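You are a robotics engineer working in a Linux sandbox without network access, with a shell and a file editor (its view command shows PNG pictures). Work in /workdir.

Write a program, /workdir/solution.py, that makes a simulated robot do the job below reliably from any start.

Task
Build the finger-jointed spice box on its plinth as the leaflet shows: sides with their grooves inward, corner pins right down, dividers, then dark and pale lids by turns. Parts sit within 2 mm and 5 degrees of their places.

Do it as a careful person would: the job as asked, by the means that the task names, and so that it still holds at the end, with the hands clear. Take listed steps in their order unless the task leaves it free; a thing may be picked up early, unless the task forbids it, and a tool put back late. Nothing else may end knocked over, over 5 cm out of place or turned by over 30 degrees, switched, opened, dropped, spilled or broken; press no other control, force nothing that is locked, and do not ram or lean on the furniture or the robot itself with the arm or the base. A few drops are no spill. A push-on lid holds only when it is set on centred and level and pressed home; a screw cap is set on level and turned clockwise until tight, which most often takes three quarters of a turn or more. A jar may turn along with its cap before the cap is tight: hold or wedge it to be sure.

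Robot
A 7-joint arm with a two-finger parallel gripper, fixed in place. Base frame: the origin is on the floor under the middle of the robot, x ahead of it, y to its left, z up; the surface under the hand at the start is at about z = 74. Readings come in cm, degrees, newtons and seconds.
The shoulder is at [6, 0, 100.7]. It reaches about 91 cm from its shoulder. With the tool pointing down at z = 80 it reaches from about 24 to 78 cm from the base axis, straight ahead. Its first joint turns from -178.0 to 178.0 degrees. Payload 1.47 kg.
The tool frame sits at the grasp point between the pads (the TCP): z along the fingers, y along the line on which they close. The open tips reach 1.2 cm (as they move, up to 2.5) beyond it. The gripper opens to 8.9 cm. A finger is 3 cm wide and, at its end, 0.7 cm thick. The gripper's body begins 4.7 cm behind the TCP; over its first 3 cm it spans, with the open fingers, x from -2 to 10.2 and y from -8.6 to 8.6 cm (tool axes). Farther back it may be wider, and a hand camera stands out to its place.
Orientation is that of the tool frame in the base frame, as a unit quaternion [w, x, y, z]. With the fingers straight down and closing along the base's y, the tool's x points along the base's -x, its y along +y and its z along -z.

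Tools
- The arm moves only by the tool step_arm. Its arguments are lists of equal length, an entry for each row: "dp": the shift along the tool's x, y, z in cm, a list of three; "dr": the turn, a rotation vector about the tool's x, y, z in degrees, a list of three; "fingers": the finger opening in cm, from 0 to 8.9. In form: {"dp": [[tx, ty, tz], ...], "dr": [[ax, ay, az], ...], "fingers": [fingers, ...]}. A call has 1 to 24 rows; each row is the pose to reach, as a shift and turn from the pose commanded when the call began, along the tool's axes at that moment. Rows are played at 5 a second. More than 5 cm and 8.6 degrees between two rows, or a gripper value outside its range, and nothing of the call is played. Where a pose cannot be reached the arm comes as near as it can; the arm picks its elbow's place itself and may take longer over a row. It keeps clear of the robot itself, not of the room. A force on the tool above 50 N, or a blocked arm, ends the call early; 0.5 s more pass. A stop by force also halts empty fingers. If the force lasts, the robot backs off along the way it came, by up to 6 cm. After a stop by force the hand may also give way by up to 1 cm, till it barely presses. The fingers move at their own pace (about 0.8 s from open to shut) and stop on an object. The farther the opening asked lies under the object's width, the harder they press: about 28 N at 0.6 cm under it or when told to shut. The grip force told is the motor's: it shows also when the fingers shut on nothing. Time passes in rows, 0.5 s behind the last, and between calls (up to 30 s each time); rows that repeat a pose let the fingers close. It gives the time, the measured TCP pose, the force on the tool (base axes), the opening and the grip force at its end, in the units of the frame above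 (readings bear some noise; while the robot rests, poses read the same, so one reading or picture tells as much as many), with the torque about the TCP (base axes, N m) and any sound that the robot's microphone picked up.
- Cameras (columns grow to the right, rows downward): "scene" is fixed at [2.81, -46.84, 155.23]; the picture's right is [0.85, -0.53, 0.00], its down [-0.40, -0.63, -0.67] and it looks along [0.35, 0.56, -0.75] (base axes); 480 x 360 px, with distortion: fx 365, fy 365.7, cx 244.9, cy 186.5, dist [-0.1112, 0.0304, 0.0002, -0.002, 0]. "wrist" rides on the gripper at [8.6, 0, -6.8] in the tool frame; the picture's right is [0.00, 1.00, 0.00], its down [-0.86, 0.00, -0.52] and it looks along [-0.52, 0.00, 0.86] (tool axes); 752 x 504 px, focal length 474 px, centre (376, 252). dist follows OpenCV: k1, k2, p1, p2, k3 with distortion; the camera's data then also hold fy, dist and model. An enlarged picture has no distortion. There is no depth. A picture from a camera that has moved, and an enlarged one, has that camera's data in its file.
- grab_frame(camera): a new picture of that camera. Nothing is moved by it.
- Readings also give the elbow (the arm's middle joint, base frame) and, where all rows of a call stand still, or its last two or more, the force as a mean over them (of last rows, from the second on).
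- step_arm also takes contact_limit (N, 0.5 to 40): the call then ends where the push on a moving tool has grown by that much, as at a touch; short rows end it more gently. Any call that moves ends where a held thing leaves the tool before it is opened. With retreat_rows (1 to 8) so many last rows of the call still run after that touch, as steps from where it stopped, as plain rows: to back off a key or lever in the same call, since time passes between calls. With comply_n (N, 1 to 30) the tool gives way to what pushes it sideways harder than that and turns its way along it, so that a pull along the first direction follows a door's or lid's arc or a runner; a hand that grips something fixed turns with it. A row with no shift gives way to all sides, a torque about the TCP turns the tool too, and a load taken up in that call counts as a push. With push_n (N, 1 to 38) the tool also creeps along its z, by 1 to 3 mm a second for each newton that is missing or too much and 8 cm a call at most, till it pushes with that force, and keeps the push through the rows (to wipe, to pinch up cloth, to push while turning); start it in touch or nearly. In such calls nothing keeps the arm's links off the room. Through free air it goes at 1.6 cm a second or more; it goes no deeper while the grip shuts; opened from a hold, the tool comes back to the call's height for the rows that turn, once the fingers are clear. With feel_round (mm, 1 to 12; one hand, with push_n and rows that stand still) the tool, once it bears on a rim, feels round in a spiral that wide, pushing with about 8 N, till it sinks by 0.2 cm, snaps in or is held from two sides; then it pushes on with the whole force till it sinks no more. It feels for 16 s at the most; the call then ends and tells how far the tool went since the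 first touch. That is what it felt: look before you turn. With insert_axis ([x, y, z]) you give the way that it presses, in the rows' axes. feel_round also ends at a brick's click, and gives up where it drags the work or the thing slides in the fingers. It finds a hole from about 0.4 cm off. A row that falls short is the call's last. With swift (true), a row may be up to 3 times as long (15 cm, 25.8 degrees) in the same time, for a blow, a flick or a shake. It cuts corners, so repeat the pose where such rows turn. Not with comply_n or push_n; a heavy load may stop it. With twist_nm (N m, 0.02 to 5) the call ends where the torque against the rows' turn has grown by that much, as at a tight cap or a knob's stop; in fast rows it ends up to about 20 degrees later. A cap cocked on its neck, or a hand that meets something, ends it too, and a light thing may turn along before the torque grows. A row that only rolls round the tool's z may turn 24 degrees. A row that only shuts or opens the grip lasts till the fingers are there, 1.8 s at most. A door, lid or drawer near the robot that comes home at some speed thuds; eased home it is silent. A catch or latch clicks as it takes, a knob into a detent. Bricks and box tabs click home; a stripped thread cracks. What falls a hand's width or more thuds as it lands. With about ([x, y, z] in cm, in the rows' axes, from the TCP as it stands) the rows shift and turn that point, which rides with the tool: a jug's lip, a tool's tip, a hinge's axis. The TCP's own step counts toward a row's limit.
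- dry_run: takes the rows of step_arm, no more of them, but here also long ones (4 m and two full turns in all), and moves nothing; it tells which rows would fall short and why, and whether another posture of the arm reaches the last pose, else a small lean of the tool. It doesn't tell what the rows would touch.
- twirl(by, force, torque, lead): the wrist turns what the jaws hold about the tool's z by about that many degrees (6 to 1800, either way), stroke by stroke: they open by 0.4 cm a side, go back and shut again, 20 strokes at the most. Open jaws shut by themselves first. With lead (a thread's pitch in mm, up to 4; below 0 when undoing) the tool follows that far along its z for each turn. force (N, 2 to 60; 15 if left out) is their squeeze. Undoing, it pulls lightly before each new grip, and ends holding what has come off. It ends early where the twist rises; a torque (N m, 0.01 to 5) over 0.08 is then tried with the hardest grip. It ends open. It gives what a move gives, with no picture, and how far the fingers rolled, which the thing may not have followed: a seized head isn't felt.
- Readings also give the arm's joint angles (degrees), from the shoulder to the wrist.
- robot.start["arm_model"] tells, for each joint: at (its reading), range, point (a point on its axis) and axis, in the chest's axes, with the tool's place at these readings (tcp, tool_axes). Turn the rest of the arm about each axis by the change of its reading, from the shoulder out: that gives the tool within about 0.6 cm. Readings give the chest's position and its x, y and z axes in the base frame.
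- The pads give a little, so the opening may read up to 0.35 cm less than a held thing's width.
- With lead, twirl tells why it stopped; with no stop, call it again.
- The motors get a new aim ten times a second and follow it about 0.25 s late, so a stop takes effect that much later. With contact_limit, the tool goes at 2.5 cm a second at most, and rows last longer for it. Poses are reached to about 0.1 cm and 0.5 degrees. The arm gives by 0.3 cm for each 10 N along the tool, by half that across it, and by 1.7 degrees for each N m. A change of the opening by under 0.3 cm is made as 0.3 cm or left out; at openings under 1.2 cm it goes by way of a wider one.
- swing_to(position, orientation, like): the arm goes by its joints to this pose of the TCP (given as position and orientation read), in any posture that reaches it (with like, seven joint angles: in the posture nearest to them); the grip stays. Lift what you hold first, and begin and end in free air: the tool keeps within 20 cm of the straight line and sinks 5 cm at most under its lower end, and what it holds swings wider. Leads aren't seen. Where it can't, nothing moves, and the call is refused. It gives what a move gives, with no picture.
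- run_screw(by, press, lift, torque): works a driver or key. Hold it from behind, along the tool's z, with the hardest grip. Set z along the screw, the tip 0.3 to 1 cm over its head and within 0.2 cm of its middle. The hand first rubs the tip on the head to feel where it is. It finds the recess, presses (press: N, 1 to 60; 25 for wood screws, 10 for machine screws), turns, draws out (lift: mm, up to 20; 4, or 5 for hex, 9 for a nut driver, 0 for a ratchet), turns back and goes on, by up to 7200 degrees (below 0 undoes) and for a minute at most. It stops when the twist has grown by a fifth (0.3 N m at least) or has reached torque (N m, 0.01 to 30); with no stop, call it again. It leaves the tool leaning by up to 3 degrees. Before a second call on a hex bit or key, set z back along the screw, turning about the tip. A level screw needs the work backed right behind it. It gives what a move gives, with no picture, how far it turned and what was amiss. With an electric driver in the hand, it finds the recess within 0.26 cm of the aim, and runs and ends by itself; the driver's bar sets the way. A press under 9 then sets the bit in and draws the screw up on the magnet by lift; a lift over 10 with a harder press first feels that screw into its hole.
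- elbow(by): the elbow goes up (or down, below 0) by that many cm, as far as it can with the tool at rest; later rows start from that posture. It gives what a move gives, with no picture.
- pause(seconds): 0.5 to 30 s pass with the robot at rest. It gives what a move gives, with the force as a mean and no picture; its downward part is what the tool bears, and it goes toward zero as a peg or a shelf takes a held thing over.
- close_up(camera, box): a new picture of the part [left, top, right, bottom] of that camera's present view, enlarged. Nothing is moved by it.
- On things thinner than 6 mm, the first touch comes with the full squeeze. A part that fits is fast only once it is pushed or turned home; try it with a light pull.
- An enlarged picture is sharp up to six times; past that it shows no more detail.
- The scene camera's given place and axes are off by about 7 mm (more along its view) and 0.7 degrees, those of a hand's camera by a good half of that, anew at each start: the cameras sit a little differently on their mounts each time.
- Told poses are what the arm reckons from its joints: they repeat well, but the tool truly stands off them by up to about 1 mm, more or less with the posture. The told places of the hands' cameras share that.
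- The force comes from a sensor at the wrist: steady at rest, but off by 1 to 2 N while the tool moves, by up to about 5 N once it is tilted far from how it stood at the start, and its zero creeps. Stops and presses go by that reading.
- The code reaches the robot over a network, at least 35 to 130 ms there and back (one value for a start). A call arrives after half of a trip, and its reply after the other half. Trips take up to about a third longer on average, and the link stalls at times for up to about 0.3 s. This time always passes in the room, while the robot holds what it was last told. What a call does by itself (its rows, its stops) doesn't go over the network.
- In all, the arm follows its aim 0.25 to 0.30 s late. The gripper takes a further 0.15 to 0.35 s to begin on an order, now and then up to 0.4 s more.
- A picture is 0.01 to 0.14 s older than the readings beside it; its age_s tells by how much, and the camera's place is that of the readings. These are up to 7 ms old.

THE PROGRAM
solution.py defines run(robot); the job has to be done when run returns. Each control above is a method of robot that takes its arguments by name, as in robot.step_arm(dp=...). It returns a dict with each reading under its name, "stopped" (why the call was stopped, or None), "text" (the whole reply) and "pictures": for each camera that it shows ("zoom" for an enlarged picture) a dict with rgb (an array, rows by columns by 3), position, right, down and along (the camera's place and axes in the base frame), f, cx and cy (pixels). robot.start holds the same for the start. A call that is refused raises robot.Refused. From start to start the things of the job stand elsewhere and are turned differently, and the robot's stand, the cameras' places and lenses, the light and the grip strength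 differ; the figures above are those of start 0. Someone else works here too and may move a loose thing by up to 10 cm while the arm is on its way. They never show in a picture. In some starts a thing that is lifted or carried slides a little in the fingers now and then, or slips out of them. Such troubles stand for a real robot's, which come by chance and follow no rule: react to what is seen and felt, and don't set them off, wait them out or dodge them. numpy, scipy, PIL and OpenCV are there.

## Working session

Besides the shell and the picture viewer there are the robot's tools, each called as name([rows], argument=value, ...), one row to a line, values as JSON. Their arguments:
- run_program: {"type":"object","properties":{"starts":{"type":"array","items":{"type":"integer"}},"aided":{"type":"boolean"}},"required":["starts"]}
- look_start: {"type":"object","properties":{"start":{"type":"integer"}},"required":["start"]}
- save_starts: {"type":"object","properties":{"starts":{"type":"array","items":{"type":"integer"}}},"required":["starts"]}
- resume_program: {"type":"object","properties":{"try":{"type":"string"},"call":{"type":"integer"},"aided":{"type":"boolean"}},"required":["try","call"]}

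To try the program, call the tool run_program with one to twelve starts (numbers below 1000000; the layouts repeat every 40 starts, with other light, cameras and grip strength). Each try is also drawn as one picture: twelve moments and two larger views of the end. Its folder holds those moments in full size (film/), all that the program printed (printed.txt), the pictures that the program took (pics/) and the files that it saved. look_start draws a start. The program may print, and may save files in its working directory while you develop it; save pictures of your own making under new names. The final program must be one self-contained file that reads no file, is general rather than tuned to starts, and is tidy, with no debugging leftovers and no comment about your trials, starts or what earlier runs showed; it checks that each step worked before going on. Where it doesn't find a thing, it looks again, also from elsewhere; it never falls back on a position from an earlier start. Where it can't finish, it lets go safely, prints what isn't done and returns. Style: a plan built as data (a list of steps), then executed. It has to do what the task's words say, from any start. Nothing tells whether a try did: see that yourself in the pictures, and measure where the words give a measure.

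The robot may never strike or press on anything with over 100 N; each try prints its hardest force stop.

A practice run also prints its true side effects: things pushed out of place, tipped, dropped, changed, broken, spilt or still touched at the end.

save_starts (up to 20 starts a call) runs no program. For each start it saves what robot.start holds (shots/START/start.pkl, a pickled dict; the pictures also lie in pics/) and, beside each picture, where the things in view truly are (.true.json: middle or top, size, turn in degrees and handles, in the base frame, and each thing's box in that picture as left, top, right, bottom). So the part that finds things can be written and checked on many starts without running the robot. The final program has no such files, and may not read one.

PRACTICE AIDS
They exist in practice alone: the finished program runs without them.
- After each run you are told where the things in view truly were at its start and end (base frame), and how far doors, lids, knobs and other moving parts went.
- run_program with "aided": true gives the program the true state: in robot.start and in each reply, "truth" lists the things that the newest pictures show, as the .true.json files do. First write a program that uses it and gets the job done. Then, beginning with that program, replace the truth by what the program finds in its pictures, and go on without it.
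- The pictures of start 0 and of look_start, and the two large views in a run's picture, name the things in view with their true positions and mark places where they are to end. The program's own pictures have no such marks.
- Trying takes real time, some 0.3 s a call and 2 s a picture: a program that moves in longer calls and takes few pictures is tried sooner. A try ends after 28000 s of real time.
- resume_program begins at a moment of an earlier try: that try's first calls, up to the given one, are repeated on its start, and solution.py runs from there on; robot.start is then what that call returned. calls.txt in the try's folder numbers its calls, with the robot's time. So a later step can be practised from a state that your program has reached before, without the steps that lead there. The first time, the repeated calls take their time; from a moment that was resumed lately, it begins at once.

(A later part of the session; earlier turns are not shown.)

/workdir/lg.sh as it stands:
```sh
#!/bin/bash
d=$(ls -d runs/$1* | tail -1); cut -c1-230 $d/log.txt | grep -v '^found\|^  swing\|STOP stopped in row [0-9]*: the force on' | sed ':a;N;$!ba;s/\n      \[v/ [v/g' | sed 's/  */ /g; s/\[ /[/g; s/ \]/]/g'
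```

```bash
cd /workdir; ls; ./lg.sh 041_start105 | head -200
```

```text
base.py
build.py
chk.py
dev.py
devtail.py
droptest.py
e1.py
e2.py
e3.py
e4.py
e5.py
ed.py
entrytest.py
forcedrag.py
ft.py
gt.py
inject.py
leantest.py
lg.sh
mont.py
o0.txt
o1.txt
o8.txt
o9.txt
one.py
p1.py
p2.py
p3.py
p4.py
p5.py
p6.py
pics
pk.py
prof.py
resumetail.py
runs
shots
show.py
solution.py
solution_final_backup.py
spreadtest.py
src
src_v1
src_v2
src_v3
src_v4
src_v5
start0
summ.py
t1.py
t10.py
t11.py
t12.py
t13.py
t14.py
t15.py
t16.py
t17.py
t18.py
t19.py
t2.py
t20.py
t21.py
t22.py
t23.py
t24.py
t25.py
t26.py
t27.py
t28.py
t29.py
t3.py
t30.py
t31.py
t32.py
t32b.py
t33.py
t34.py
t35.py
t36.py
t36b.py
t37.py
t38.py
t39.py
t4.py
t40.py
t41.py
t42.py
t43.py
t44.py
t45.py
t46.py
t47.py
t48.py
t49.py
t5.py
t50.py
t51.py
t52.py
t53.py
t54.py
t55.py
t56.py
t57.py
t58.py
t59.py
t6.py
t60.py
t61.py
t7.py
t8.py
t9.py
tdump.py
tiptest.py
tracktest.py
two.py
calibrated [46.77 5.26 76.14] [-0. -0. 90.] [0.07 0.12 0.36] [-0.5 -0. -0.3] 0.967 [v001] [v002] [v003] [v004] [v005]
 rack rack 0.99 [0.08 0.16 -0.] [-0. 0. -0.02] [-0.07 0.01 -0.] [-0. 0. -0.02] [v006]
 rack small rack 1.0 [-0.01 -0.03 -0.] [0. -0. 0.05] [0.07 -0.06 -0.] [0. -0. 0.05]
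choice 0.6 True [46.89 36.66 74.25] [0. -0. 79.5] grasp [-0. -0. 6.22] [180. -0. 0.] 1.4 goal [0. -5.9 0.] [0. 0. -0.]
 sight 0.99 [0.08 -0.05 0.07] [0.09 -0.17 -0.02] [v007]
 sight 0.97 [0.02 0.01 0.03] [-0.02 -0.21 0.05] [v008]
 gripped 1.4 26.5 [0.1 -0.1 -0.1] [v009]
 lined up [0. 0. 0.] [0. 0. 0.]
 hold 0.95 0.84 [0. 0.02 -0.06] [-0. 0.18 0.08]
 box [0. 0.03] 0.063 [v010]
 hold 0.97 0.84 [-0.01 -0. -0.01] [-0. 0.08 0.01]
 box [0.02 -0.01] 0.055 [v011]
 hold 0.98 0.82 [0. -0. -0.] [-0. -0.03 0.]
 box [-0. 0.01] 0.056 [v012]
 ledge -0.011 [0. 0.2 -0.2] aim-tool [-0.06 0.04 -0.03]
 slid [0. -0.1 0.2] [0.01 0.03 0.08]
 inspect [0.04 -0.04]0.9 [v013]
 sight 0.98 [0.05 -0.02 0.04] [0.1 -0.13 -0.05] [v014]
 sight 0.97 [0.03 0.01 0.03] [0.12 -0.18 -0.01] [v015]
 gripped 1.4 26.2 [-0.1 -0.4 0.] [v016]
== near long side 166.1
 (state 0) [v017]
 rack rack 0.99 [0.01 0.02 -0.] [0. -0. 0.03] [0.11 -0.02 -0.] [0. 0. 0.03] [v018]
 rack small rack 1.0 [0.01 0. -0.] [-0. -0. 0.02] [0. 0.04 -0.] [0. -0. 0.02]
 examine long side [46.5 36.9 73.84] [v019]
 identify [(0.97, 0.55), (0.97, 0.55), (0.97, 0.55), (0.97, 0.55), (0.31, -0.13)]
 level 0.97 0.968 0.203
 inspect [0.04 -0.05]1.0 [v020]
choice 32.2 False [49.68 36.21 76.35] [-73.9 -61.5 61.5] grasp [-8.54 -1.99 3.] [-87.8 23.5 -23.5] 6.0 goal [45.87 30.86 86.46] [77.2 64.3 -76.8]
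 sight 0.96 [-0.04 -0.01 -0.08] [0.02 0.15 0.07] [v021]
 sight 0.96 [-0.01 0.05 -0.] [0.02 0.01 0.11] [v022]
 gripped 5.98 26.4 [-0.4 0.2 -0.3] [v023] [v024]
 put down 0.0 1.468 [-0.4 -0.3 -0.1] 5.98 [v025]
 put down -0.11 1.465 [-0.1 -0.1 -0.3] 5.98 [v026]
 put down 0.11 0.074 [-0.5 0. -0.2] 5.98 [v027]
 goal [45.87 30.86 86.46] [77.2 64.3 -76.8]
== near long side 286.8
 (state 1) [v028]
 rack rack 0.98 [-0.01 0.02 -0.] [-0. 0. -0.04] [0.02 -0.02 -0.] [-0. 0. -0.04] [v029]
 rack small rack 1.0 [0.02 0.01 -0.] [0. 0. 0.01] [-0.11 0.01 -0.] [0. 0. 0.01]
 examine long side [45.05 28.25 73.84] [v030]
 identify [(0.61, -1.96), (0.37, -1.84), (0.66, -1.96), (0.89, 0.19), (0.89, 0.19)]
 level 0.888 0.89 0.04
 inspect [0.03 -0.06]1.0 [v031]
choice 10.3 True [45.84 31.03 86.42] [77. 63.9 -77.] grasp [-0.61 0. 6.62] [173.9 -0. 46.6] 1.4 goal [0. 5.9 0.] [0. -0. 180.]
 sight 0.59 [0.04 0.13 -0.07] [-0.29 -0.03 -0.03] [v032]
 sight 0.59 [-0.06 0.13 0.19] [0.17 -0.04 0.03] [v033]
 gripped 1.4 26.8 [-0.3 0.2 -0.8] [v034]
 lined up [0. 0. 0.] [0. 0. 0.]
 hold 0.64 0.88 [-0.02 0. -0.33] [-0. 0.06 0.14]
 box [-0.01 0.05] -0.004 [v035]
 hold 0.79 0.66 [-0. -0.01 -0.02] [-0. 0.02 0.07]
 box [-0.04 0.02] -0.029 [v036]
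 hold 0.85 0.63 [0.01 0. 0.04] [-0. -0.06 -0.01]
 box [-0.02 0.01] -0.016 [v037]
 ledge -0.347 [-0.4 0.3 0.] aim-tool [-0.03 0.02 -0.04]
 slid [0. 0.2 -1.5] [-0.07 -0.03 0.02]
 inspect [0.04 -0.05]0.9 [0.08 0.03]0.9 [v038]
```

```bash
cd /workdir; ./lg.sh 041_start113 | head -150; cat ft.py
```

```text
calibrated [51.73 15.24 76.17] [-0. 0. 89.9] [0.18 -0. -0.28] [-0.2 -0.1 -0.3] 0.978 [v001] [v002] [v003] [v004]
 rack rack 0.99 [0. 0.16 -0.] [-0. -0. 0.02] [0.1 0.08 -0.] [-0. -0. 0.02] [v005]
 rack small rack 1.0 [-0.02 -0.01 -0.] [0. -0. -0.01] [-0.03 0.1 -0.] [0. -0. -0.01]
choice 0.5 True [49.19 47.38 74.23] [0. 0. 82.2] grasp [-0. -0. 6.22] [180. -0. 0.] 1.4 goal [-0. -5.9 0.] [0. 0. 0.]
 sight 1.0 [0.01 -0.03 0.05] [0.09 0.07 0.01] [v006]
 sight 0.99 [0.01 0. 0.01] [0.11 -0.06 -0.04] [v007]
 gripped 1.41 27.9 [0.1 0.2 -0.2] [v008]
 lined up [0. 0. 0.] [0. 0. 0.]
 hold 0.93 0.63 [0.05 0.02 0.05] [-0. -0.05 -0.12]
 box [0.04 -0.02] -0.002 [v009]
 hold 0.93 0.82 [0.01 0. 0.] [-0. -0.02 -0.03]
 box [0.03 -0.01] -0.008 [v010]
 hold 0.94 0.85 [0.01 0. -0.] [-0. -0.06 -0.02]
 box [0.05 -0.01] 0.059 [v011]
 ledge 0.003 [-0.4 -0.1 0.6] aim-tool [-0.02 0. -0.05]
 slid [0. 0.5 -0.1] [-0.02 -0.03 0.07]
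 inspect [-0.01 -0.02]1.0 [v012]
choice 2.0 True [54.87 46.59 74.26] [0. 0. 82.2] grasp [-0.21 0. 6.45] [179.3 -0. 15.7] 1.4 goal [0. 5.9 0.] [0. -0. 180.]
 sight 1.0 [0.04 -0.03 0.02] [0.02 0.06 -0.04] [v013]
 sight 0.99 [0.02 0.01 0.03] [0.06 -0.12 0.01] [v014]
 gripped 1.41 27.9 [0.7 -0.4 0.2] [v015]
 lined up [0. 0. 0.] [0. 0. 0.]
 hold 0.79 0.75 [0.02 0.02 0.] [-0. 0. -0.12]
 box [-0.09 0.02] 0.079 [v016]
 hold 0.71 0.76 [0.01 0.01 0.02] [0. -0.01 -0.07]
 box [-0.07 0.] 0.058 [v017]
 hold 0.87 0.82 [-0. 0. 0.] [-0. -0.02 -0.03]
 box [-0.02 -0.02] -0.011 [v018]
 ledge -0.016 [-0.4 0.5 0.4] aim-tool [-0.05 0.02 -0.03]
 slid [-0.5 0.4 0.7] [-0.05 -0.02 0.05]
 inspect [-0.04 -0.01]1.0 [-0.05 0.16]0.9 [v019]
choice 6.7 True [37.92 48.92 74.29] [-0. -0. 82.1] grasp [-0. -0. 6.22] [180. -0. 0.] 1.4 goal [11.45 0. 0.] [0. 0. 90.]
 sight 0.97 [-0.01 -0.01 0.04] [0.07 0.04 0.02] [v020]
 sight 0.96 [0.03 -0. -0.01] [0.07 0.02 -0.1] [v021]
 gripped 1.41 28.5 [-0.2 -0.4 0.4] [v022]
 lined up [0.15 0.05 0.] [-0. 0.04 0.]
 hold 0.98 0.91 [-0.03 0.02 -0.] [-0.02 0.18 -0.12]
 box [0.01 -0.01] 0.08 [v023]
 hold 0.98 0.91 [0. 0. 0.01] [-0.01 0.02 -0.07]
 box [0.02 0.] -0.01 [v024]
 hold 0.97 0.92 [0. 0. 0.] [-0.01 -0.01 -0.02]
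 box [-0. -0.] 0.015 [v025]
 ledge -0.007 [-0.2 -0.4 0.6] aim-tool [-0.02 0.01 -0.03]
 slid [0. -0.1 -0.2] [0.01 -0.04 0.05]
 inspect [-0.02 -0.]1.0 [-0.03 0.16]1.0 [0.05 0.1]1.0 [v026]
choice 0.2 True [43.56 48.15 74.29] [-0. -0. 82.2] grasp [-0. -0. 6.22] [180. -0. 0.] 1.4 goal [-11.45 0. 0.] [0. 0. -90.]
 sight 0.97 [-0. -0.03 0.02] [0.09 0.07 -0.01] [v027]
 sight 0.98 [0.01 0.01 0.03] [0.07 0.01 0.02] [v028]
 gripped 1.41 28.2 [-0.2 -0.4 0.1] [v029]
 lined up [0.02 -0.02 0.] [-0.17 -0.03 0.]
 hold 0.91 0.86 [0.01 0.02 0.01] [-0.01 0.05 -0.05]
 box [-0.02 -0.02] -0.044 [v030]
 hold 0.94 0.89 [-0. -0. 0.] [-0.01 0.02 -0.03]
 box [-0.01 -0.05] -0.056 [v031]
 hold 0.91 0.82 [0. 0. 0.01] [-0.01 0.02 -0.04]
 box [0.05 -0.03] -0.032 [v032]
 ledge 0.017 [-0.3 -0.5 0.3] aim-tool [0. 0.03 -0.03]
 slid [-0.3 -0.5 0.2] [-0.01 -0.02 0.09]
 inspect [-0.02 -0.03]1.0 [-0.03 0.15]1.0 [0.07 0.08]1.0 [-0.07 0.11]1.0 [v033]
 sight 0.66 [-0.03 -0.04 -0.07] [0.03 -0.06 -0.02] [v034]
 sight 0.8 [0.02 0.01 0.03] [0.1 0.01 0.] [v035]
 gripped 1.08 28.3 [-0.1 -0.5 0.2] [v036]
== corner pin 1 322.7
 (state 0) [v037]
 rack rack 0.98 [0.02 0. -0.] [0. 0. -0.02] [-0.05 0.09 -0.] [0. 0. -0.02] [v038]
 rack small rack 0.99 [-0.04 -0.01 -0.] [0. -0. -0.01] [-0.03 -0.02 -0.] [0. -0. -0.01]
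 examine pin [51.65 13.71 73.87] [v039]
 identify [(0.77, 0.22), (0.77, 0.16), (0.78, 0.14), (0.77, 0.16), (0.5, 0.03), (0.76, 0.2), (0.77, 0.22), (0.55, 0.14), (0.55, 0.15), (0.59, 0.01), (0.67, 0.07)]
 level 0.774 0.755 2.132
 inspect [-0.02 -0.]1.0 [-0.03 0.17]1.0 [0.05 0.11]1.0 [-0.06 0.13]1.0 [v040]
 pushed near long side [-0.05 0. 0.03] [-0.8 -0.1 -0.1]
 inspect [-0.01 -0.]1.0 [-0.03 0.08]1.0 [0.06 0.07]1.0 [-0.05 0.07]1.0 [v041]
choice 41.2 False [51.84 19.33 76.89] [69.8 -69. 69.8] grasp [2.32 0. 2.7] [127.3 -0. -127.3] 0.57 goal [47.8 47.58 76.16] [-6.2 -89.7 -6.1]
 sight 0.65 [0.09 -0.05 -0.07] [0.04 0.07 -0.] [v042]
 sight 0.63 [0.06 0.02 -0.01] [0.09 0.04 0.] [v043]
 gripped 0.59 27.3 [0. -0.5 -0.1] [v044]
 put down 0.0 -0.105 [-0.3 -0.7 0.3] 0.59
== corner pin 1 465.6
 (state 1) [v045]
 rack rack 0.99 [0.02 -0.02 -0.] [0. 0. -0.02] [-0.07 0.06 -0.] [0. 0. -0.02] [v046]
 rack small rack 1.0 [0.01 0.01 -0.] [-0. 0. 0.01] [0.1 0.04 -0.] [-0. -0. 0.01]
 examine pin [43.45 48.18 73.87] [v047]
 identify [(0.93, 0.54), (0.93, 0.55), (0.93, 0.54), (0.93, 0.55), (0.92, 0.53)]
 level 0.934 0.875 1.924
 inspect [-0.02 -0.01]1.0 [-0.04 0.07]1.0 [0.05 0.06]1.0 [-0.06 0.07]1.0 [v048]
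choice 17.4 False [47.83 47.58 76.05] [-5.6 -88.1 -6.8] grasp [2.55 0. 8.11] [-0. -120. -0.] 1.1 goal [39.25 -21.79 74.47] [-0. -0. 180.]
 sight 0.84 [-0.12 0.05 -0.1] [0.1 0.12 0.] [v049]
 sight 0.82 [0.06 -0. 0.05] [0.07 0.13 0.] [v050]
 gripped 1.08 27.9 [-0.3 -0.1 -0.6] [v051]
 put down 0.0 -0.005 [-0.5 -0.6 -1.2] 0.59
== corner pin 1 595.7
 (state 2) [v052]
 rack rack 0.99 [0.01 -0.04 -0.] [0. 0. 0.] [0.1 -0.03 -0.] [0. 0. 0.] [v053]
 rack small rack 1.0 [-0.05 0.03 -0.] [-0. -0. 0.01] [-0.11 0.08 -0.] [-0. -0. 0.01]
 examine pin [40.48 -21.88 73.87] [v054]
 identify [(0.56, 0.13), (0.56, 0.13), (0.56, 0.13), (0.56, 0.13), (0.48, -0.18), (0.56, 0.13), (0.56, 0.13), (0.38, 0.05), (0.42, -0.01), (0.32, 0.03), (0.65, -0.11)]
 examine pin [39.15 -21.84 76.7] [v055]
 identify [(0.49, 0.12), (0.49, 0.12), (0.49, 0.2), (0.5, 0.12), (0.51, -0.18), (0.49, 0.2), (0.49, 0.2), (0.32, 0.07), (0.44, 0.05), (0.28, 0.05), (0.47, 0.0)]
 examine pin [42.58 -24.18 73.87] [v056]
 identify [(0.57, 0.17), (0.58, 0.17), (0.58, 0.17), (0.57, 0.16), (0.56, -0.18), (0.56, 0.17), (0.56, 0.17), (0.32, 0.09), (0.44, 0.03), (0.31, 0.02), (0.6, -0.1)]
 examine pin [39.15 -21.84 76.7] [v057]
 identify [(0.43, 0.14), (0.43, 0.15), (0.43, 0.22), (0.43, 0.14), (0.51, -0.19), (0.44, 0.22), (0.43, 0.22), (0.28, 0.1), (0.44, 0.21), (0.26, 0.06), (0.55, -0.11)]
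 examine pin [42.63 -19.52 73.87] [v058]
 identify [(0.5, 0.15), (0.5, 0.15), (0.49, 0.15), (0.5, 0.16), (0.39, -0.17), (0.5, 0.15), (0.51, 0.15), (0.33, 0.09), (0.43, 0.03), (0.26, 0.05), (0.45, -0.05)]
 examine pin [39.15 -21.84 76.7] [v059]
 identify [(0.49, 0.15), (0.46, 0.14), (0.48, 0.14), (0.46, 0.14), (0.48, -0.17), (0.46, 0.14), (0.47, 0.14), (0.25, 0.07), (0.33, 0.05), (0.24, 0.06), (0.4, -0.05)]
 inspect [-0.02 -0.01]1.0 [-0.04 0.07]1.0 [0.05 0.07]1.0 [-0.06 0.08]1.0 [v060]

def _forced_side(b):
    arm = b.arm
    b.advance(PLAN[0])
    part = next(p for p in b.loose if p.kind == "long side")
    empty = b.free_stands(part); other = max(empty, key=lambda s: math.dist(s.pose.p, part.pose.p))
    way = unit((other.pose.p - part.pose.p) * (1, 1, 0))
    g = min(seating_grasps("long side"), key=lambda g: g.cost + g.effort(part.pose, b.obstacles(part)))
    goal = part.pose.shifted(way * 2.3 + 1.4 * UP)
    b.take(part, g); b.rise(); arm.move((goal @ b.hold.inv).shifted(UP)); arm.feel((goal @ b.hold.inv).shifted(-0.1 * UP), 0.3, 3.0)
    part.pose, b.part = arm.tool @ b.hold, None
    b.lose(part)
    arm.grip(6.0); arm.move(arm.aim.shifted(1.2 * UP)); arm.move(arm.aim.shifted(way * 4.2), stride=0.4); arm.wait(1.0); b.rise()
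    every = all_grasps("long side")
    every[:] = [g for g in every if g.width < 3 or abs(g.pose.p[0]) > 5.5]
    del PLAN[2:]
def _forced_pin(b):
    arm = b.arm
    for s in PLAN[:4]: b.advance(s)
    part = next(p for p in b.loose if p.kind == "pin")
    m = b.easiest(part, PLAN[4]); part.pose = m.pose
    b.take(part, m.grasp)
    tool = Pose(b.home((0, 0, 11.0)), pointing(b.home.yaw + 180, -25))
    b.travel(tool); arm.move(tool.shifted(UP)); arm.feel(tool.shifted(-2 * UP), 0.2, 3.0); arm.move(arm.aim.shifted(0.2 * UP))
    b.let_go(); b.rise(); del PLAN[5:]
    for p in [p for p in b.loose if p.kind == "pin"]: b.loose.remove(p); b.fixtures.append(p)
def run(robot):
    x = np.array(robot.start["pictures"]["wrist"]["position"])
    which = min(WHO, key=lambda k: np.linalg.norm(x - WHO[k]))
    b = Builder(robot); b.calibrate(); b.search(HANDLING); b.find_racks()
    if which == 99: del PLAN[2:]
    if which == 103: del PLAN[8:]
    if which == 105: _forced_side(b)
    if which == 113: _forced_pin(b)
    n = [0]; adv = Builder.advance
    def advance(self, step):
        try: adv(self, step)
        except Trouble as t:
            n[0] += ("cannot be taken" in str(t))
            if n[0] > 2: raise SystemError
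            raise
    Builder.advance = advance
    Builder.search = lambda self, kinds: any(p.kind in kinds for p in b.loose) or (_ for _ in ()).throw(SystemError())
    with suppress(Trouble, SystemError): b.build()
    print("undone", [s.name for s in b.undone]); b.withdraw()
WHO = {99: [32.45, 34.08, 112.85], 103: [35.66, 13.29, 109.36], 105: [17.46, -30.38, 109.5], 113: [21.33, 33.23, 111.03]}
```

```bash
cd /workdir; cat src/h_job.py
```

```text
# ---------------------------------------------------------------- doing it

NUDGES = [(0, 0, 0), (0, 0.09, 0), (0, -0.09, 0), (0.15, 0, 0), (-0.15, 0, 0), (0, 0, 0.6), (0, 0, -0.6), (0, 0, 0)]
SWINGS = [Pose(R=turn((0, angle, 0))) for angle in range(-20, 21, 2)]
SLACK = 0.12                # how far a side may stand out from its seat in the end
EASE = 0.04                 # the sides stand this far out, till the pins draw them in
REGRIP = 6.0                # the cost of putting a part down to take it anew
RUN_UP = 0.5                # how far behind a part a push begins
UNDER_HEAD = surface(block(0.4, 0.4, 0.0), 0.2) + (PIN_LENGTH - PIN_HEAD) * UP      # where a pin covers its bore
PATIENCE = 12               # how many troubles a step may bring


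class Builder(Survey):
    def __init__(self, robot):
        super().__init__(robot)
        self.placed = {}                    # the part of each step that is done
        self.grasp = self.origin = None     # how the part in hand is held, and where it was taken
        self.tried = []                     # the tool poses that this step has gone for

    # ------------------------------------------------------------ choosing

    def efforts(self, part, pose, grasps):
        """For each grasp, its effort on a part at this pose, and the twin of the pose at which that is least."""
        obstacles, poses = self.obstacles(part), twins(part.kind, pose)
        table = np.array([[grasp.effort(twin, obstacles) + 4 * sum(map((twin @ grasp.pose).is_near, self.tried))
                           for grasp in grasps] for twin in poses])
        return table.min(0), [poses[k] for k in table.argmin(0)]

    def free_stands(self, part):
        others, points = [other for other in self.loose if other is not part], surface(block(*part.shape.size), 0.4) + part.shape.middle
        return [stand for stand in self.stands[part.kind] if clearance(stand.pose(points), others) > 0.2]

    def upright_rests(self, part):
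        return [stand.pose @ Pose.flat(0, 0, 0, yaw) for stand in self.free_stands(part) for yaw in (0, 180)]

    def rests(self, part):
        """The poses in which a part can be put down: upright in a stand, on end in a slot, or flat on the rack."""
        kind, poses = part.kind, self.upright_rests(part)
        wide = sorted(self.stands["long side"] + self.stands["short side"], key=lambda stand: math.dist(stand.pose.p, SHOULDER))[1:3]
        if kind.endswith("lid"):
            return poses + [pose for slot in wide for pose in on_end(kind, slot)]
        if kind != "pin":
            poses += [pose for slot in self.free_stands(part) for pose in on_end(kind, slot)]
        return poses + [pose for slot in wide for pose in laid_flat(kind, slot) if self.room_for(part, pose) > 0]

    def room_for(self, part, pose, inset=0.0):
        """How far a part at that pose would be from the other things, once it is just off the ground."""
        core = part.shape.middle + block(*np.maximum(part.shape.size - 2 * inset, 0))
        return clearance(pose(surface(core, 0.4)) + 0.3 * UP, self.obstacles(part))

    def choose(self, step):
        """The next move for a step. A part that has strayed comes first, if it can be taken."""
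        parts = [part for part in self.loose if part.kind == step.kind]
        if not parts:
            raise Missing(f"no {step.kind} is to be seen")
        best = min((self.easiest(part, step) for part in parts),
                   key=lambda move: (move.cost >= HOPELESS, bool(move.part.stand), move.cost))
        log("choice", round(best.cost, 1), best.final, ps(best.pose), "grasp", ps(best.grasp.pose), best.grasp.width, "goal", ps(best.goal))  #D
        return best

    def easiest(self, part, step):
        """The easiest move of this part: to its seat, or to a rest on the way there."""
        grasps, lift = seating_grasps(step.kind), max(HANDLING[step.kind].lowest, 0) * UP
        seating, seats = self.efforts(part, (self.home @ step.seat).shifted(lift), grasps)
        seating += [grasp.cost for grasp in grasps]
        costs, poses = self.efforts(part, part.pose, grasps)
        k = np.argmin(costs + seating)
        direct = Move(costs[k] + seating[k], part, poses[k], grasps[k], self.home.inv @ seats[k].shifted(-lift), True)
        rests = [] if direct.cost < (HOPELESS if part.stand else 2 * REGRIP) else self.rests(part)
        return min(direct, self.detour(part, rests, seating), key=lambda move: move.cost) if rests else direct

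    def detour(self, part, rests, seating):
        """The first move of the easiest way by rests to a grasp that can seat the part."""
        grasps = all_grasps(part.kind)
        costs, poses = zip(*(self.efforts(part, pose, grasps) for pose in [part.pose] + rests))
        hops = np.array(costs)[:, None] + np.array(costs[1:]) + [grasp.cost + REGRIP for grasp in grasps]
        left = np.array([(self.efforts(part, rest, seating_grasps(part.kind))[0] + seating).min() for rest in rests])
        for _ in range(2):
            left = np.minimum(left, (hops[1:].min(2) + left).min(1))
        total = hops[0] + left[:, None]
        rest, k = np.unravel_index(total.argmin(), total.shape)
        return Move(total[rest, k], part, poses[0][k], grasps[k], poses[1 + rest][k], False)

    # ------------------------------------------------------------ picking up and putting down

    def take(self, part, grasp):
        """Closes the fingers on a part, looking at it twice on the way."""
        arm, back = self.arm, Pose(-STAND_OFF * UP)
        arm.opening = grasp.width + 3.0
        self.travel(part.pose @ grasp.pose @ back @ Pose((-4, 0, 0)))
        arm.swing(arm.aim)
        views = [arm.look()]
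        self.sight(part, views, (14, 8, 5, 3, 2))
        arm.opening = grasp.width + PLAY
        arm.move(self.raised(part.pose @ grasp.pose @ back))
        if arm.feel(part.pose @ grasp.pose @ back, 0.5, 8.0):
            self.lose(part)
            raise Trouble(f"the hand met something over the {part.kind}")
        arm.wait(0.5)
        self.sight(part, views + [arm.look()], (4, 3, 2))
        arm.move(part.pose @ grasp.pose @ back)
        if part.stand:
            part.stand.pose = part.pose
        self.lose(part)
        if arm.feel(part.pose @ grasp.pose, 0.5, 4.0) and math.dist(arm.aim.p, part.pose(grasp.pose.p)) > 0.3:
            raise Trouble(f"the fingers met something at the {part.kind}")
        arm.grip(0.0)
        log("  gripped", arm.width, arm.state["grip_force"], arm.force)  #D
        if abs(arm.width - grasp.width) > 0.3:
            raise Trouble(f"the fingers missed the {part.kind}")
        view = arm.look()
        keep(view, "gripped", [part], self.scene)  #D
        shift, tilt = view.tool.offset_from(part.pose @ grasp.pose)
        self.hold = (grasp.pose @ Pose(shift * (1, 0, 1), turn(tilt * (0, 1, 0)))).inv       # the pads square it up
        self.part, self.grasp, self.origin, part.stand = self.lost.pop(), grasp, part.pose, None

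    def let_go(self):
        """Opens the fingers and draws them back. The part counts as lost till it has been checked."""
        arm, part = self.arm, self.part
        part.pose, self.part = arm.tool @ self.hold, None
        self.lose(part)
        arm.grip(self.grasp.width + PLAY)
        arm.move(arm.aim @ Pose(-STAND_OFF * UP), stride=1.5)

    def measure_swing(self):
        """Measures the part in the fingers. Held off its middle, it may have swung about the line between the pads."""
        view, part = self.arm.look(), self.part
        part.pose, pads = view.tool @ self.hold, view.tool @ Pose(UP * (finger_tip(self.arm.width) - 0.5))
        firm, slid = (refit(part, pads, (0.2, 0.05, 0.1, 0.1, 1, 0.2), [view], self.scene, (6, 3, 2), starts) for starts in ([Pose()], SWINGS))
        support, pose = slid if slid[0] > firm[0] + 0.1 else firm
        log("  swing in hand", firm[0], slid[0], *(pads.inv @ pose @ part.pose.inv @ pads).offset_from(Pose()), "part", ps(pose))  #D
        keep(view, "swing", [Body(part.kind, pose)], self.scene)  #D
        if support > 0.7:
            self.hold = view.tool.inv @ pose

    def put_down(self, pose):
        """Lowers the part till it rests, feeling for the mouth of its stand. Returns whether it went in."""
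        arm, lift = self.arm, 3.5
        across = pose.R[:, self.part.shape.size.argmin()] * (1, 1, 0)
        self.travel(pose @ self.hold.inv)
        for aside in sorted(np.arange(-8, 9) * 0.11, key=abs):
            if self.part.kind != "pin" and abs(pose.R[2, 0]) > 0.9:
                self.measure_swing()
            tool = (pose @ self.hold.inv).shifted(aside * across)
            arm.move(tool.shifted((lift + 0.4) * UP))
            arm.feel(tool.shifted(-0.8 * UP), 0.12, 2.5)
            lift = arm.tool.p[2] - tool.p[2]
            log("  put down", aside, lift, arm.force, arm.width)  #D
            if lift < 0.9:
                if self.part.kind != "pin" and abs(pose.R[2, 0]) > 0.9: self.measure_swing(); log("  goal", ps(pose))  #D
                return True
        return False

    def put_back(self):
        """Frees the hand of a part that could not be put in, upright in a stand if it can."""
        def effort(pose):
            return self.grasp.effort(pose, self.obstacles()) + 5 * (pose is self.origin)

        self.put_down(min(self.upright_rests(self.part) + [self.origin], key=effort))
        self.let_go()

    def pushers(self, part, way):
        """Poses of the shut fingers, in a part's frame, with their edges just behind it."""
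        corners = part.pose(part.shape.corners)
        ahead = (corners - part.middle) @ way
        x, y, _ = part.middle + (ahead.min() - FINGER / 2 - RUN_UP) * way
        behind = part.pose.inv @ Pose.flat(x, y, corners[np.argsort(ahead)[:4], 2].mean() + 0.45, heading(way))
        return list(Ridge(behind, 0.0, 0.5).grasps(part.shape, range(-45, 46, 15), (0, 180), (0,)))

    def push_efforts(self, part, pose, pushers):
        obstacles = self.obstacles(part)
        return np.array([pusher.cost + pusher.effort(pose, obstacles, 6.0) + 15 * sum(map((part.pose @ pusher.pose).is_near, self.tried))
                         for pusher in pushers])

    def uprighting_pushes(self, part):
        """A board that leans on a rack stands up against it when its foot is pushed in. Yields cost, pusher and shift."""
        slope, foot = part.pose.R[:, 2] * np.sign(part.pose.R[2, 2]), part.pose(part.shape.corners)[:, 2].min()
        if part.kind.endswith(("side", "divider")) and 0.35 < slope[2] < 0.98 and foot < self.bench + 0.5:
            way = unit(slope * (1, 1, 0))
            pushers = self.pushers(part, way)
            for cost, pusher in zip(self.push_efforts(part, part.pose, pushers), pushers):
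                yield cost, pusher, way * (RUN_UP + RACK_TOP * (slope @ way) / slope[2])

    def sliding_pushes(self, part):
        """The pushes along or across a part that keep it among the other things. Yields cost, pusher and shift."""
        things = [body.pose(body.shape.corners) for body in self.scene if body not in self.fixtures]
        spread, room = self.home.inv(np.vstack(things)), min(self.room_for(part, part.pose, 0.6), 0) - 0.05
        for way in [unit(sign * axis * (1, 1, 0)) for axis in part.pose.R.T if abs(axis[2]) < 0.72 for sign in (1, -1)]:
            pushers, worst = self.pushers(part, way), 0
            for far in np.arange(0, 15.1, 1.5):
                there, middle = part.pose.shifted(far * way), self.home.inv(part.middle + far * way)
                worst = np.maximum(worst, self.push_efforts(part, there, pushers))
                outside = ((middle < spread.min(0)) | (middle > spread.max(0)))[:2].any()
                if worst.min(initial=HOPELESS) >= HOPELESS or outside or self.room_for(part, there, 0.6) < room:
                    break
                if far > 2:
                    then = min(self.efforts(part, there, all_grasps(part.kind))[0].min(), 40)
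                    yield worst.min() + far + then, pushers[worst.argmin()], (far + 2 * RUN_UP) * way

    def shove(self, part):
        """Pushes a part that cannot be taken as it lies, so that there is room for the fingers."""
        pushes = [] if part.stand else [*self.uprighting_pushes(part), *self.sliding_pushes(part)]
        cost, pusher, shift = min(pushes, key=lambda push: push[0], default=(HOPELESS, None, None))
        self.lose(part)
        if cost >= HOPELESS:
            raise Trouble(f"the {part.kind} cannot be taken as it lies")
        arm, tool = self.arm, part.pose @ pusher.pose
        log("  shove", cost, ps(tool), shift)  #D
        self.tried.append(tool)
        arm.opening = 0.0
        self.travel(tool)
        arm.swing(arm.aim)
        arm.move(tool.shifted(2.0 * UP))
        touched = arm.feel(tool.shifted(-0.3 * UP), 0.1, 2.5)
        arm.move(arm.aim.shifted(0.12 * UP) if touched else tool)
        log("  behind", arm.tool.p - tool.p, arm.force)  #D
        arm.feel(arm.aim.shifted(shift), 0.15, 4.0)
        log("  shoved", arm.tool.p - tool.p, arm.force)  #D
        part.pose = part.pose.shifted((arm.tool.p - tool.p) * (1, 1, 0))
        arm.move(arm.aim.shifted(-unit(shift)), stride=0.2)
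        self.rise()

    # ------------------------------------------------------------ putting in

    def measure_hold(self):
        """Measures the part in the fingers, which may have slid down, and the box in one picture."""
        view, part = self.arm.look(), self.part
        part.pose, freedom = view.tool @ self.hold, HANDLING[part.kind].freedom
        if freedom:
            pads = Pose.flat(*view.tool((0, 0, 1.5)), heading(view.tool.R[:, 1]) - 90)
            firm = refit(part, pads, freedom, [view], self.scene, (6, 3, 2))
            slid = refit(part, pads, freedom, [view], self.scene, (4, 2), HANDLING[part.kind].slips)
            part.pose = (slid if slid[0] > firm[0] + 0.15 else firm)[1]
            part.pose = refit(part, pads, freedom, [view], self.scene, (5, 3, 2))[1]
            if part.kind == "pin" and self.hold.R[2, 2] < -0.92:         # else its head hides its end
                part.pose = swung(part.pose, pads, view)
            log("  hold", round(firm[0], 2), round(slid[0], 2), *part.pose.offset_from(view.tool @ self.hold))  #D
            self.hold = view.tool.inv @ part.pose
        self.plinth.put(self.home)
        fit({self.plinth: (0.08, 0.08, 0, 0, 0, 0.1)}, [view], self.scene + [part], (5, 3, 2))
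        shift, tilt = self.plinth.pose.offset_from(self.home)
        log("  box", shift[:2], tilt[2])  #D
        keep(view, "hold", [part, self.plinth] + self.plinth.riders, self.scene)  #D
        self.plinth.put(self.home @ Pose(shift / 2, turn(tilt / 2)))      # the arm and the camera err about alike

    def tool_for(self, seat, lift=0.0):
        return (self.plinth.pose @ seat @ self.hold.inv).shifted(lift * UP)

    def height_over(self, seat):
        return self.arm.tool.p[2] - self.tool_for(seat).p[2]

    def lined_up(self, kind, seat):
        """The seat, shifted and turned as far as the parts that guide its two ends stand off theirs."""
        length, offsets = SHAPES[kind].size[0], np.zeros((2, 3))
        ends = seat(np.outer((0.5, -0.5), (length, 0, 0))) * (1, 1, 0) + HEIGHT * UP
        for offset, end, name in zip(offsets, ends, HANDLING[kind].guides):
            guide = min((step for step in self.placed if step.kind == name), key=lambda step: math.dist(step.seat.p, end))
            offset += seat.R.T @ ((self.plinth.pose.inv @ self.placed[guide].pose @ guide.seat.inv)(end) - end)
        x, y, _ = offsets.mean(0)
        log("  lined up", *offsets)  #D
        return seat @ Pose.flat(x, y, 0, math.degrees((offsets[0, 1] - offsets[1, 1]) / length) * (kind != "pin"))

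    def comes_down(self, place):
        """Lowers a side to the ledge, measuring it on the way. Returns whether nothing was in the way."""
        arm = self.arm
        self.travel(self.tool_for(place))
        for lift in (HEIGHT + 1.5, 1.5):
            self.measure_hold()
            arm.move(self.tool_for(place, self.height_over(place)))
            if arm.feel(self.tool_for(place, lift), 0.5):
                return False
        self.measure_hold()
        arm.feel(self.tool_for(place, -0.5), 0.1, 3.0)
        return self.height_over(place) < 1.2

    def slide_in(self, seat):
        """Stands a side on the edge of the ledge and slides it inward, its fingers between the others'."""
        arm = self.arm
        seat = seat @ Pose((seat.inv(self.lined_up(self.part.kind, seat).p)[0], -EASE, 0))
        if self.part.distance_from(self.home @ seat) < WALL + 1:
            self.measure_hold()
            arm.feel(self.tool_for(seat, self.height_over(seat)), 0.12, 8.0)
            return
        gap = WALL + 0.22 if any(step.kind != self.part.kind for step in self.placed) else WALL / 2
        for farther in (0.0, 0.15, 0.4):
            outside = seat @ Pose((0, -gap - farther, 0))
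            if self.comes_down(outside):
                break
        else:
            raise Trouble("the side met something on its way down")
        felt = self.height_over(outside) - 0.08
        lift = felt if felt > -0.07 else 0.03           # else it has slipped off the edge, and sight has to do
        log("  ledge", felt, arm.force, "aim-tool", arm.aim.p - arm.tool.p)  #D
        arm.move(self.tool_for(outside, lift))
        arm.feel(self.tool_for(seat, lift), 0.12, 8.0)
        log("  slid", arm.force, arm.tool.p - self.tool_for(seat).p)  #D
        if np.linalg.norm(arm.tool.p - self.tool_for(seat, lift).p) > 0.3:
            arm.move(self.tool_for(outside, lift + 0.1), stride=0.4)
            raise Trouble("the side does not slide in")

    def enters(self, mouth, handling):
        """Lowers the part a little way in. Returns whether it went in freely."""
        arm, lifts = self.arm, handling.entry + np.linspace(1.2, -1.0, handling.probes + 1)
        arm.move(self.tool_for(mouth, lifts[0]))
        free = arm.force[2]
        return not any(arm.feel(self.tool_for(mouth, lift), 0.12, max(handling.touch, 3.5)) or arm.force[2] - free > handling.touch
                       for lift in lifts[1:])

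    def lower_in(self, seat):
        """Enters a part where the sides truly stand, and lowers it toward the place where it belongs."""
        arm, handling = self.arm, HANDLING[self.part.kind]
        mouth, near = self.lined_up(self.part.kind, seat), max(min(handling.entry - 1.0, 1.2), handling.lowest)
        self.travel(self.tool_for(mouth))
        for x, y, yaw in NUDGES:
            top, foot = (pose @ Pose.flat(x, y, 0, yaw) for pose in (mouth, seat))
            arm.move(self.tool_for(top, handling.entry + 1.8), stride=2.0)
            self.measure_hold()
            if self.enters(top, handling) and not arm.feel(self.tool_for(foot, near), 0.25, max(handling.touch, 8.0)):
                arm.feel(self.tool_for(foot, handling.lowest), 0.1, max(handling.touch, 3.0))
            log("  lowered", (x, y, yaw), self.height_over(seat), arm.force, arm.state["wrist_torque"], "aim-tool", arm.aim.p - arm.tool.p)  #D
            if self.height_over(seat) < handling.home:
                return
        raise Trouble(f"the {self.part.kind} does not go in")

    def pressed_home(self, part):
        """Presses on a part with the shut fingers, hard only if need be. Returns whether it is then right down."""
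        arm, handling = self.arm, HANDLING[part.kind]
        tool = Pose(part.pose(part.shape.size * UP) + finger_tip(0) * UP, pointing(heading(arm.aim.R[:, 1]) - 90))
        over = tool.shifted(UP * (max(handling.lowest, 0) + 1.3))
        arm.move(arm.aim.shifted(UP * max(over.p[2] - arm.aim.p[2], 0)), over)
        arm.grip(0.0)
        for limit in (2.5, 6.0, 14.0):
            touched = arm.feel(tool.shifted(handling.pressed * UP), 0.1, limit)
            height = arm.tool.p[2] - tool.p[2]
            log("  pressed", limit, touched, arm.aim.p[2] - tool.p[2], height, arm.force)  #D
            if not touched or height < 0.13:
                break
        return -0.4 < height < 0.21

    @property
    def sides(self):
        return {step: part for step, part in self.placed.items() if step.kind.endswith("side")}

    def inspect(self):
        """Measures where the sides truly stand. An unpinned one that is off its seat, or a pin beside its bore, is done again."""
        sides = self.sides
        if not sides:
            return
        view = self.view_from_above()
        self.plinth.put(self.datum)
        for side in reversed(sides.values()):
            for starts in ([Pose()], [Pose()] + slides(side.kind)):
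                support, side.pose = refit(side, side.pose, (0.5, 0.5, 0, 0, 0, 2), [view], self.scene, (8, 5, 3, 2), starts)
                if support > SURE or len(sides) < len(self.placed):
                    break
        support = fit({side: (0.1, 0.1, 0, 0, 0, 0.3) for side in sides.values()}, [view], self.scene, (3, 2))
        log("  inspect", *[f"{(self.datum.inv(sides[s].pose.p) - s.seat.p)[:2]}{support[sides[s]]:.1f}" for s in PLAN if s in sides])  #D
        keep(view, "inspect", [self.plinth] + self.plinth.riders, self.scene)  #D
        amiss = [step for step, side in sides.items() if len(sides) == len(self.placed)
                 and (support[side] < 0.6 or side.distance_from(self.datum @ step.seat) > 0.35)]
        amiss += [step for step, part in self.placed.items() if step.kind == "pin" and not view.has("brass", part.pose(UNDER_HEAD))]
        for step in amiss:
            self.lose(self.placed.pop(step))
        if amiss:
            raise Trouble(f"the {amiss[0].name} stands off its place")

    def square_up(self):
        """Where the work has spread the sides, pushes them back, low down, with the edge of the shut fingers."""
        arm = self.arm
        for _ in range(6):
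            inward = {step: (self.datum @ step.seat).inv(side.pose.p)[1] for step, side in self.sides.items()}
            step = min(inward, key=inward.get)
            if inward[step] > -SLACK:
                return
            seat = self.home @ step.seat
            place = seat((0, -(WALL + FINGER) / 2 + 0.03, 2.2 + finger_tip(0)))
            tool = min((Pose(place, pointing(seat.yaw + yaw)) for yaw in (90, -90)), key=lambda pose: abs(bearing(pose) - 180))
            beside, arm.opening = tool.shifted(-0.8 * seat.R[:, 1]), 0.0
            self.travel(beside)
            if not arm.feel(beside, 0.5, 4.0):
                arm.feel(tool, 0.08, 6.0)
                log("  pushed", step.name, arm.tool.p - tool.p, arm.force)  #D
                arm.move(beside)
            self.rise()
            self.inspect()

    # ------------------------------------------------------------ the steps

    def advance(self, step):
        """Moves a part for this step once: to its seat, or to a rest where it can be taken better."""
        if self.part:
            self.put_back()
        if self.lost:
            self.follow_racks()
            while self.lost:
                self.find_again(self.lost[0])
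            self.inspect()
        if step.squared:
            self.square_up()
        self.search([step.kind])
        move = self.choose(step)
        if move.cost >= HOPELESS:
            self.shove(move.part)
            return
        part, goal = move.part, self.home @ move.goal if move.final else move.goal
        part.pose = move.pose
        self.tried += [move.pose @ move.grasp.pose, goal @ move.grasp.pose]
        self.take(part, move.grasp)
        if not move.final:
            if not self.put_down(goal):
                raise Trouble(f"the {step.kind} does not go into its stand")
            self.let_go()
            return
        getattr(self, step.method)(move.goal)
        self.let_go()
        part.pose = self.plinth.pose @ step.seat
        if step.method == "lower_in" and not self.pressed_home(part):
            raise Trouble(f"the {step.kind} is not right down")
        self.placed[step] = part
        self.plinth.riders.append(self.lost.pop())
        self.tried.clear()
        self.lose_strays()                      # they may have leant on this one
        self.inspect()

    def recover(self):
        """Gets clear after a trouble. A part that has left the fingers is likeliest to be right under them."""
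        arm, part = self.arm, self.part
        arm.wait(1.5)
        if part and arm.width < self.grasp.width - 0.3:
            log("DROPPED", part.kind, arm.tool.p, "in box frame", self.home.inv(arm.tool.p))  #D
            pose = arm.tool @ self.hold
            part.pose, self.part = pose.shifted(UP * (self.bench + 0.4 - pose(part.shape.corners)[:, 2].min())), None
            self.lose(part)
            del self.tried[-2:]
        elif not part and arm.opening == 0:
            arm.grip(arm.width + PLAY)
        self.rise()

    @property
    def undone(self):
        return [step for step in PLAN if step not in self.placed]

    def build(self):
        """Works through the plan, taking a step up again after a trouble."""
        moves = Counter()
        while self.undone:
            step = self.undone[0]
            log("==", step.name, self.arm.state["t"])  #D
            dump(self)  #D
            moves[step] += 1
            if moves[step] > PATIENCE:
                raise Trouble(f"{step.name}: given up")
            try:
                self.advance(step)
            except Trouble as trouble:
                print(f"{step.name}: {trouble}")
                log("TROUBLE", trouble)  #D
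                moves[step] += isinstance(trouble, Missing) * PATIENCE // 2
                with suppress(Trouble):
                    self.recover()

    def withdraw(self):
        """Frees the hand and takes it clear. A part that cannot be put back is set down where it is."""
        with suppress(Trouble):
            if self.part:
                self.put_back()
        with suppress(Trouble):
            if self.part:
                self.arm.feel(self.arm.aim.shifted(-25 * UP), 0.3, 3.0)
                self.let_go()
            if self.plinth:
                self.rise()


def run(robot):
    builder = Builder(robot)
    try:
        builder.calibrate()
        builder.search(HANDLING)
        builder.find_racks()
        builder.build()
        builder.square_up()
    except Trouble as trouble:
        print(trouble)
    builder.withdraw()
    undone = ", ".join(step.name for step in builder.undone)
    print(f"not done: {undone}" if undone else "the box is built")
```

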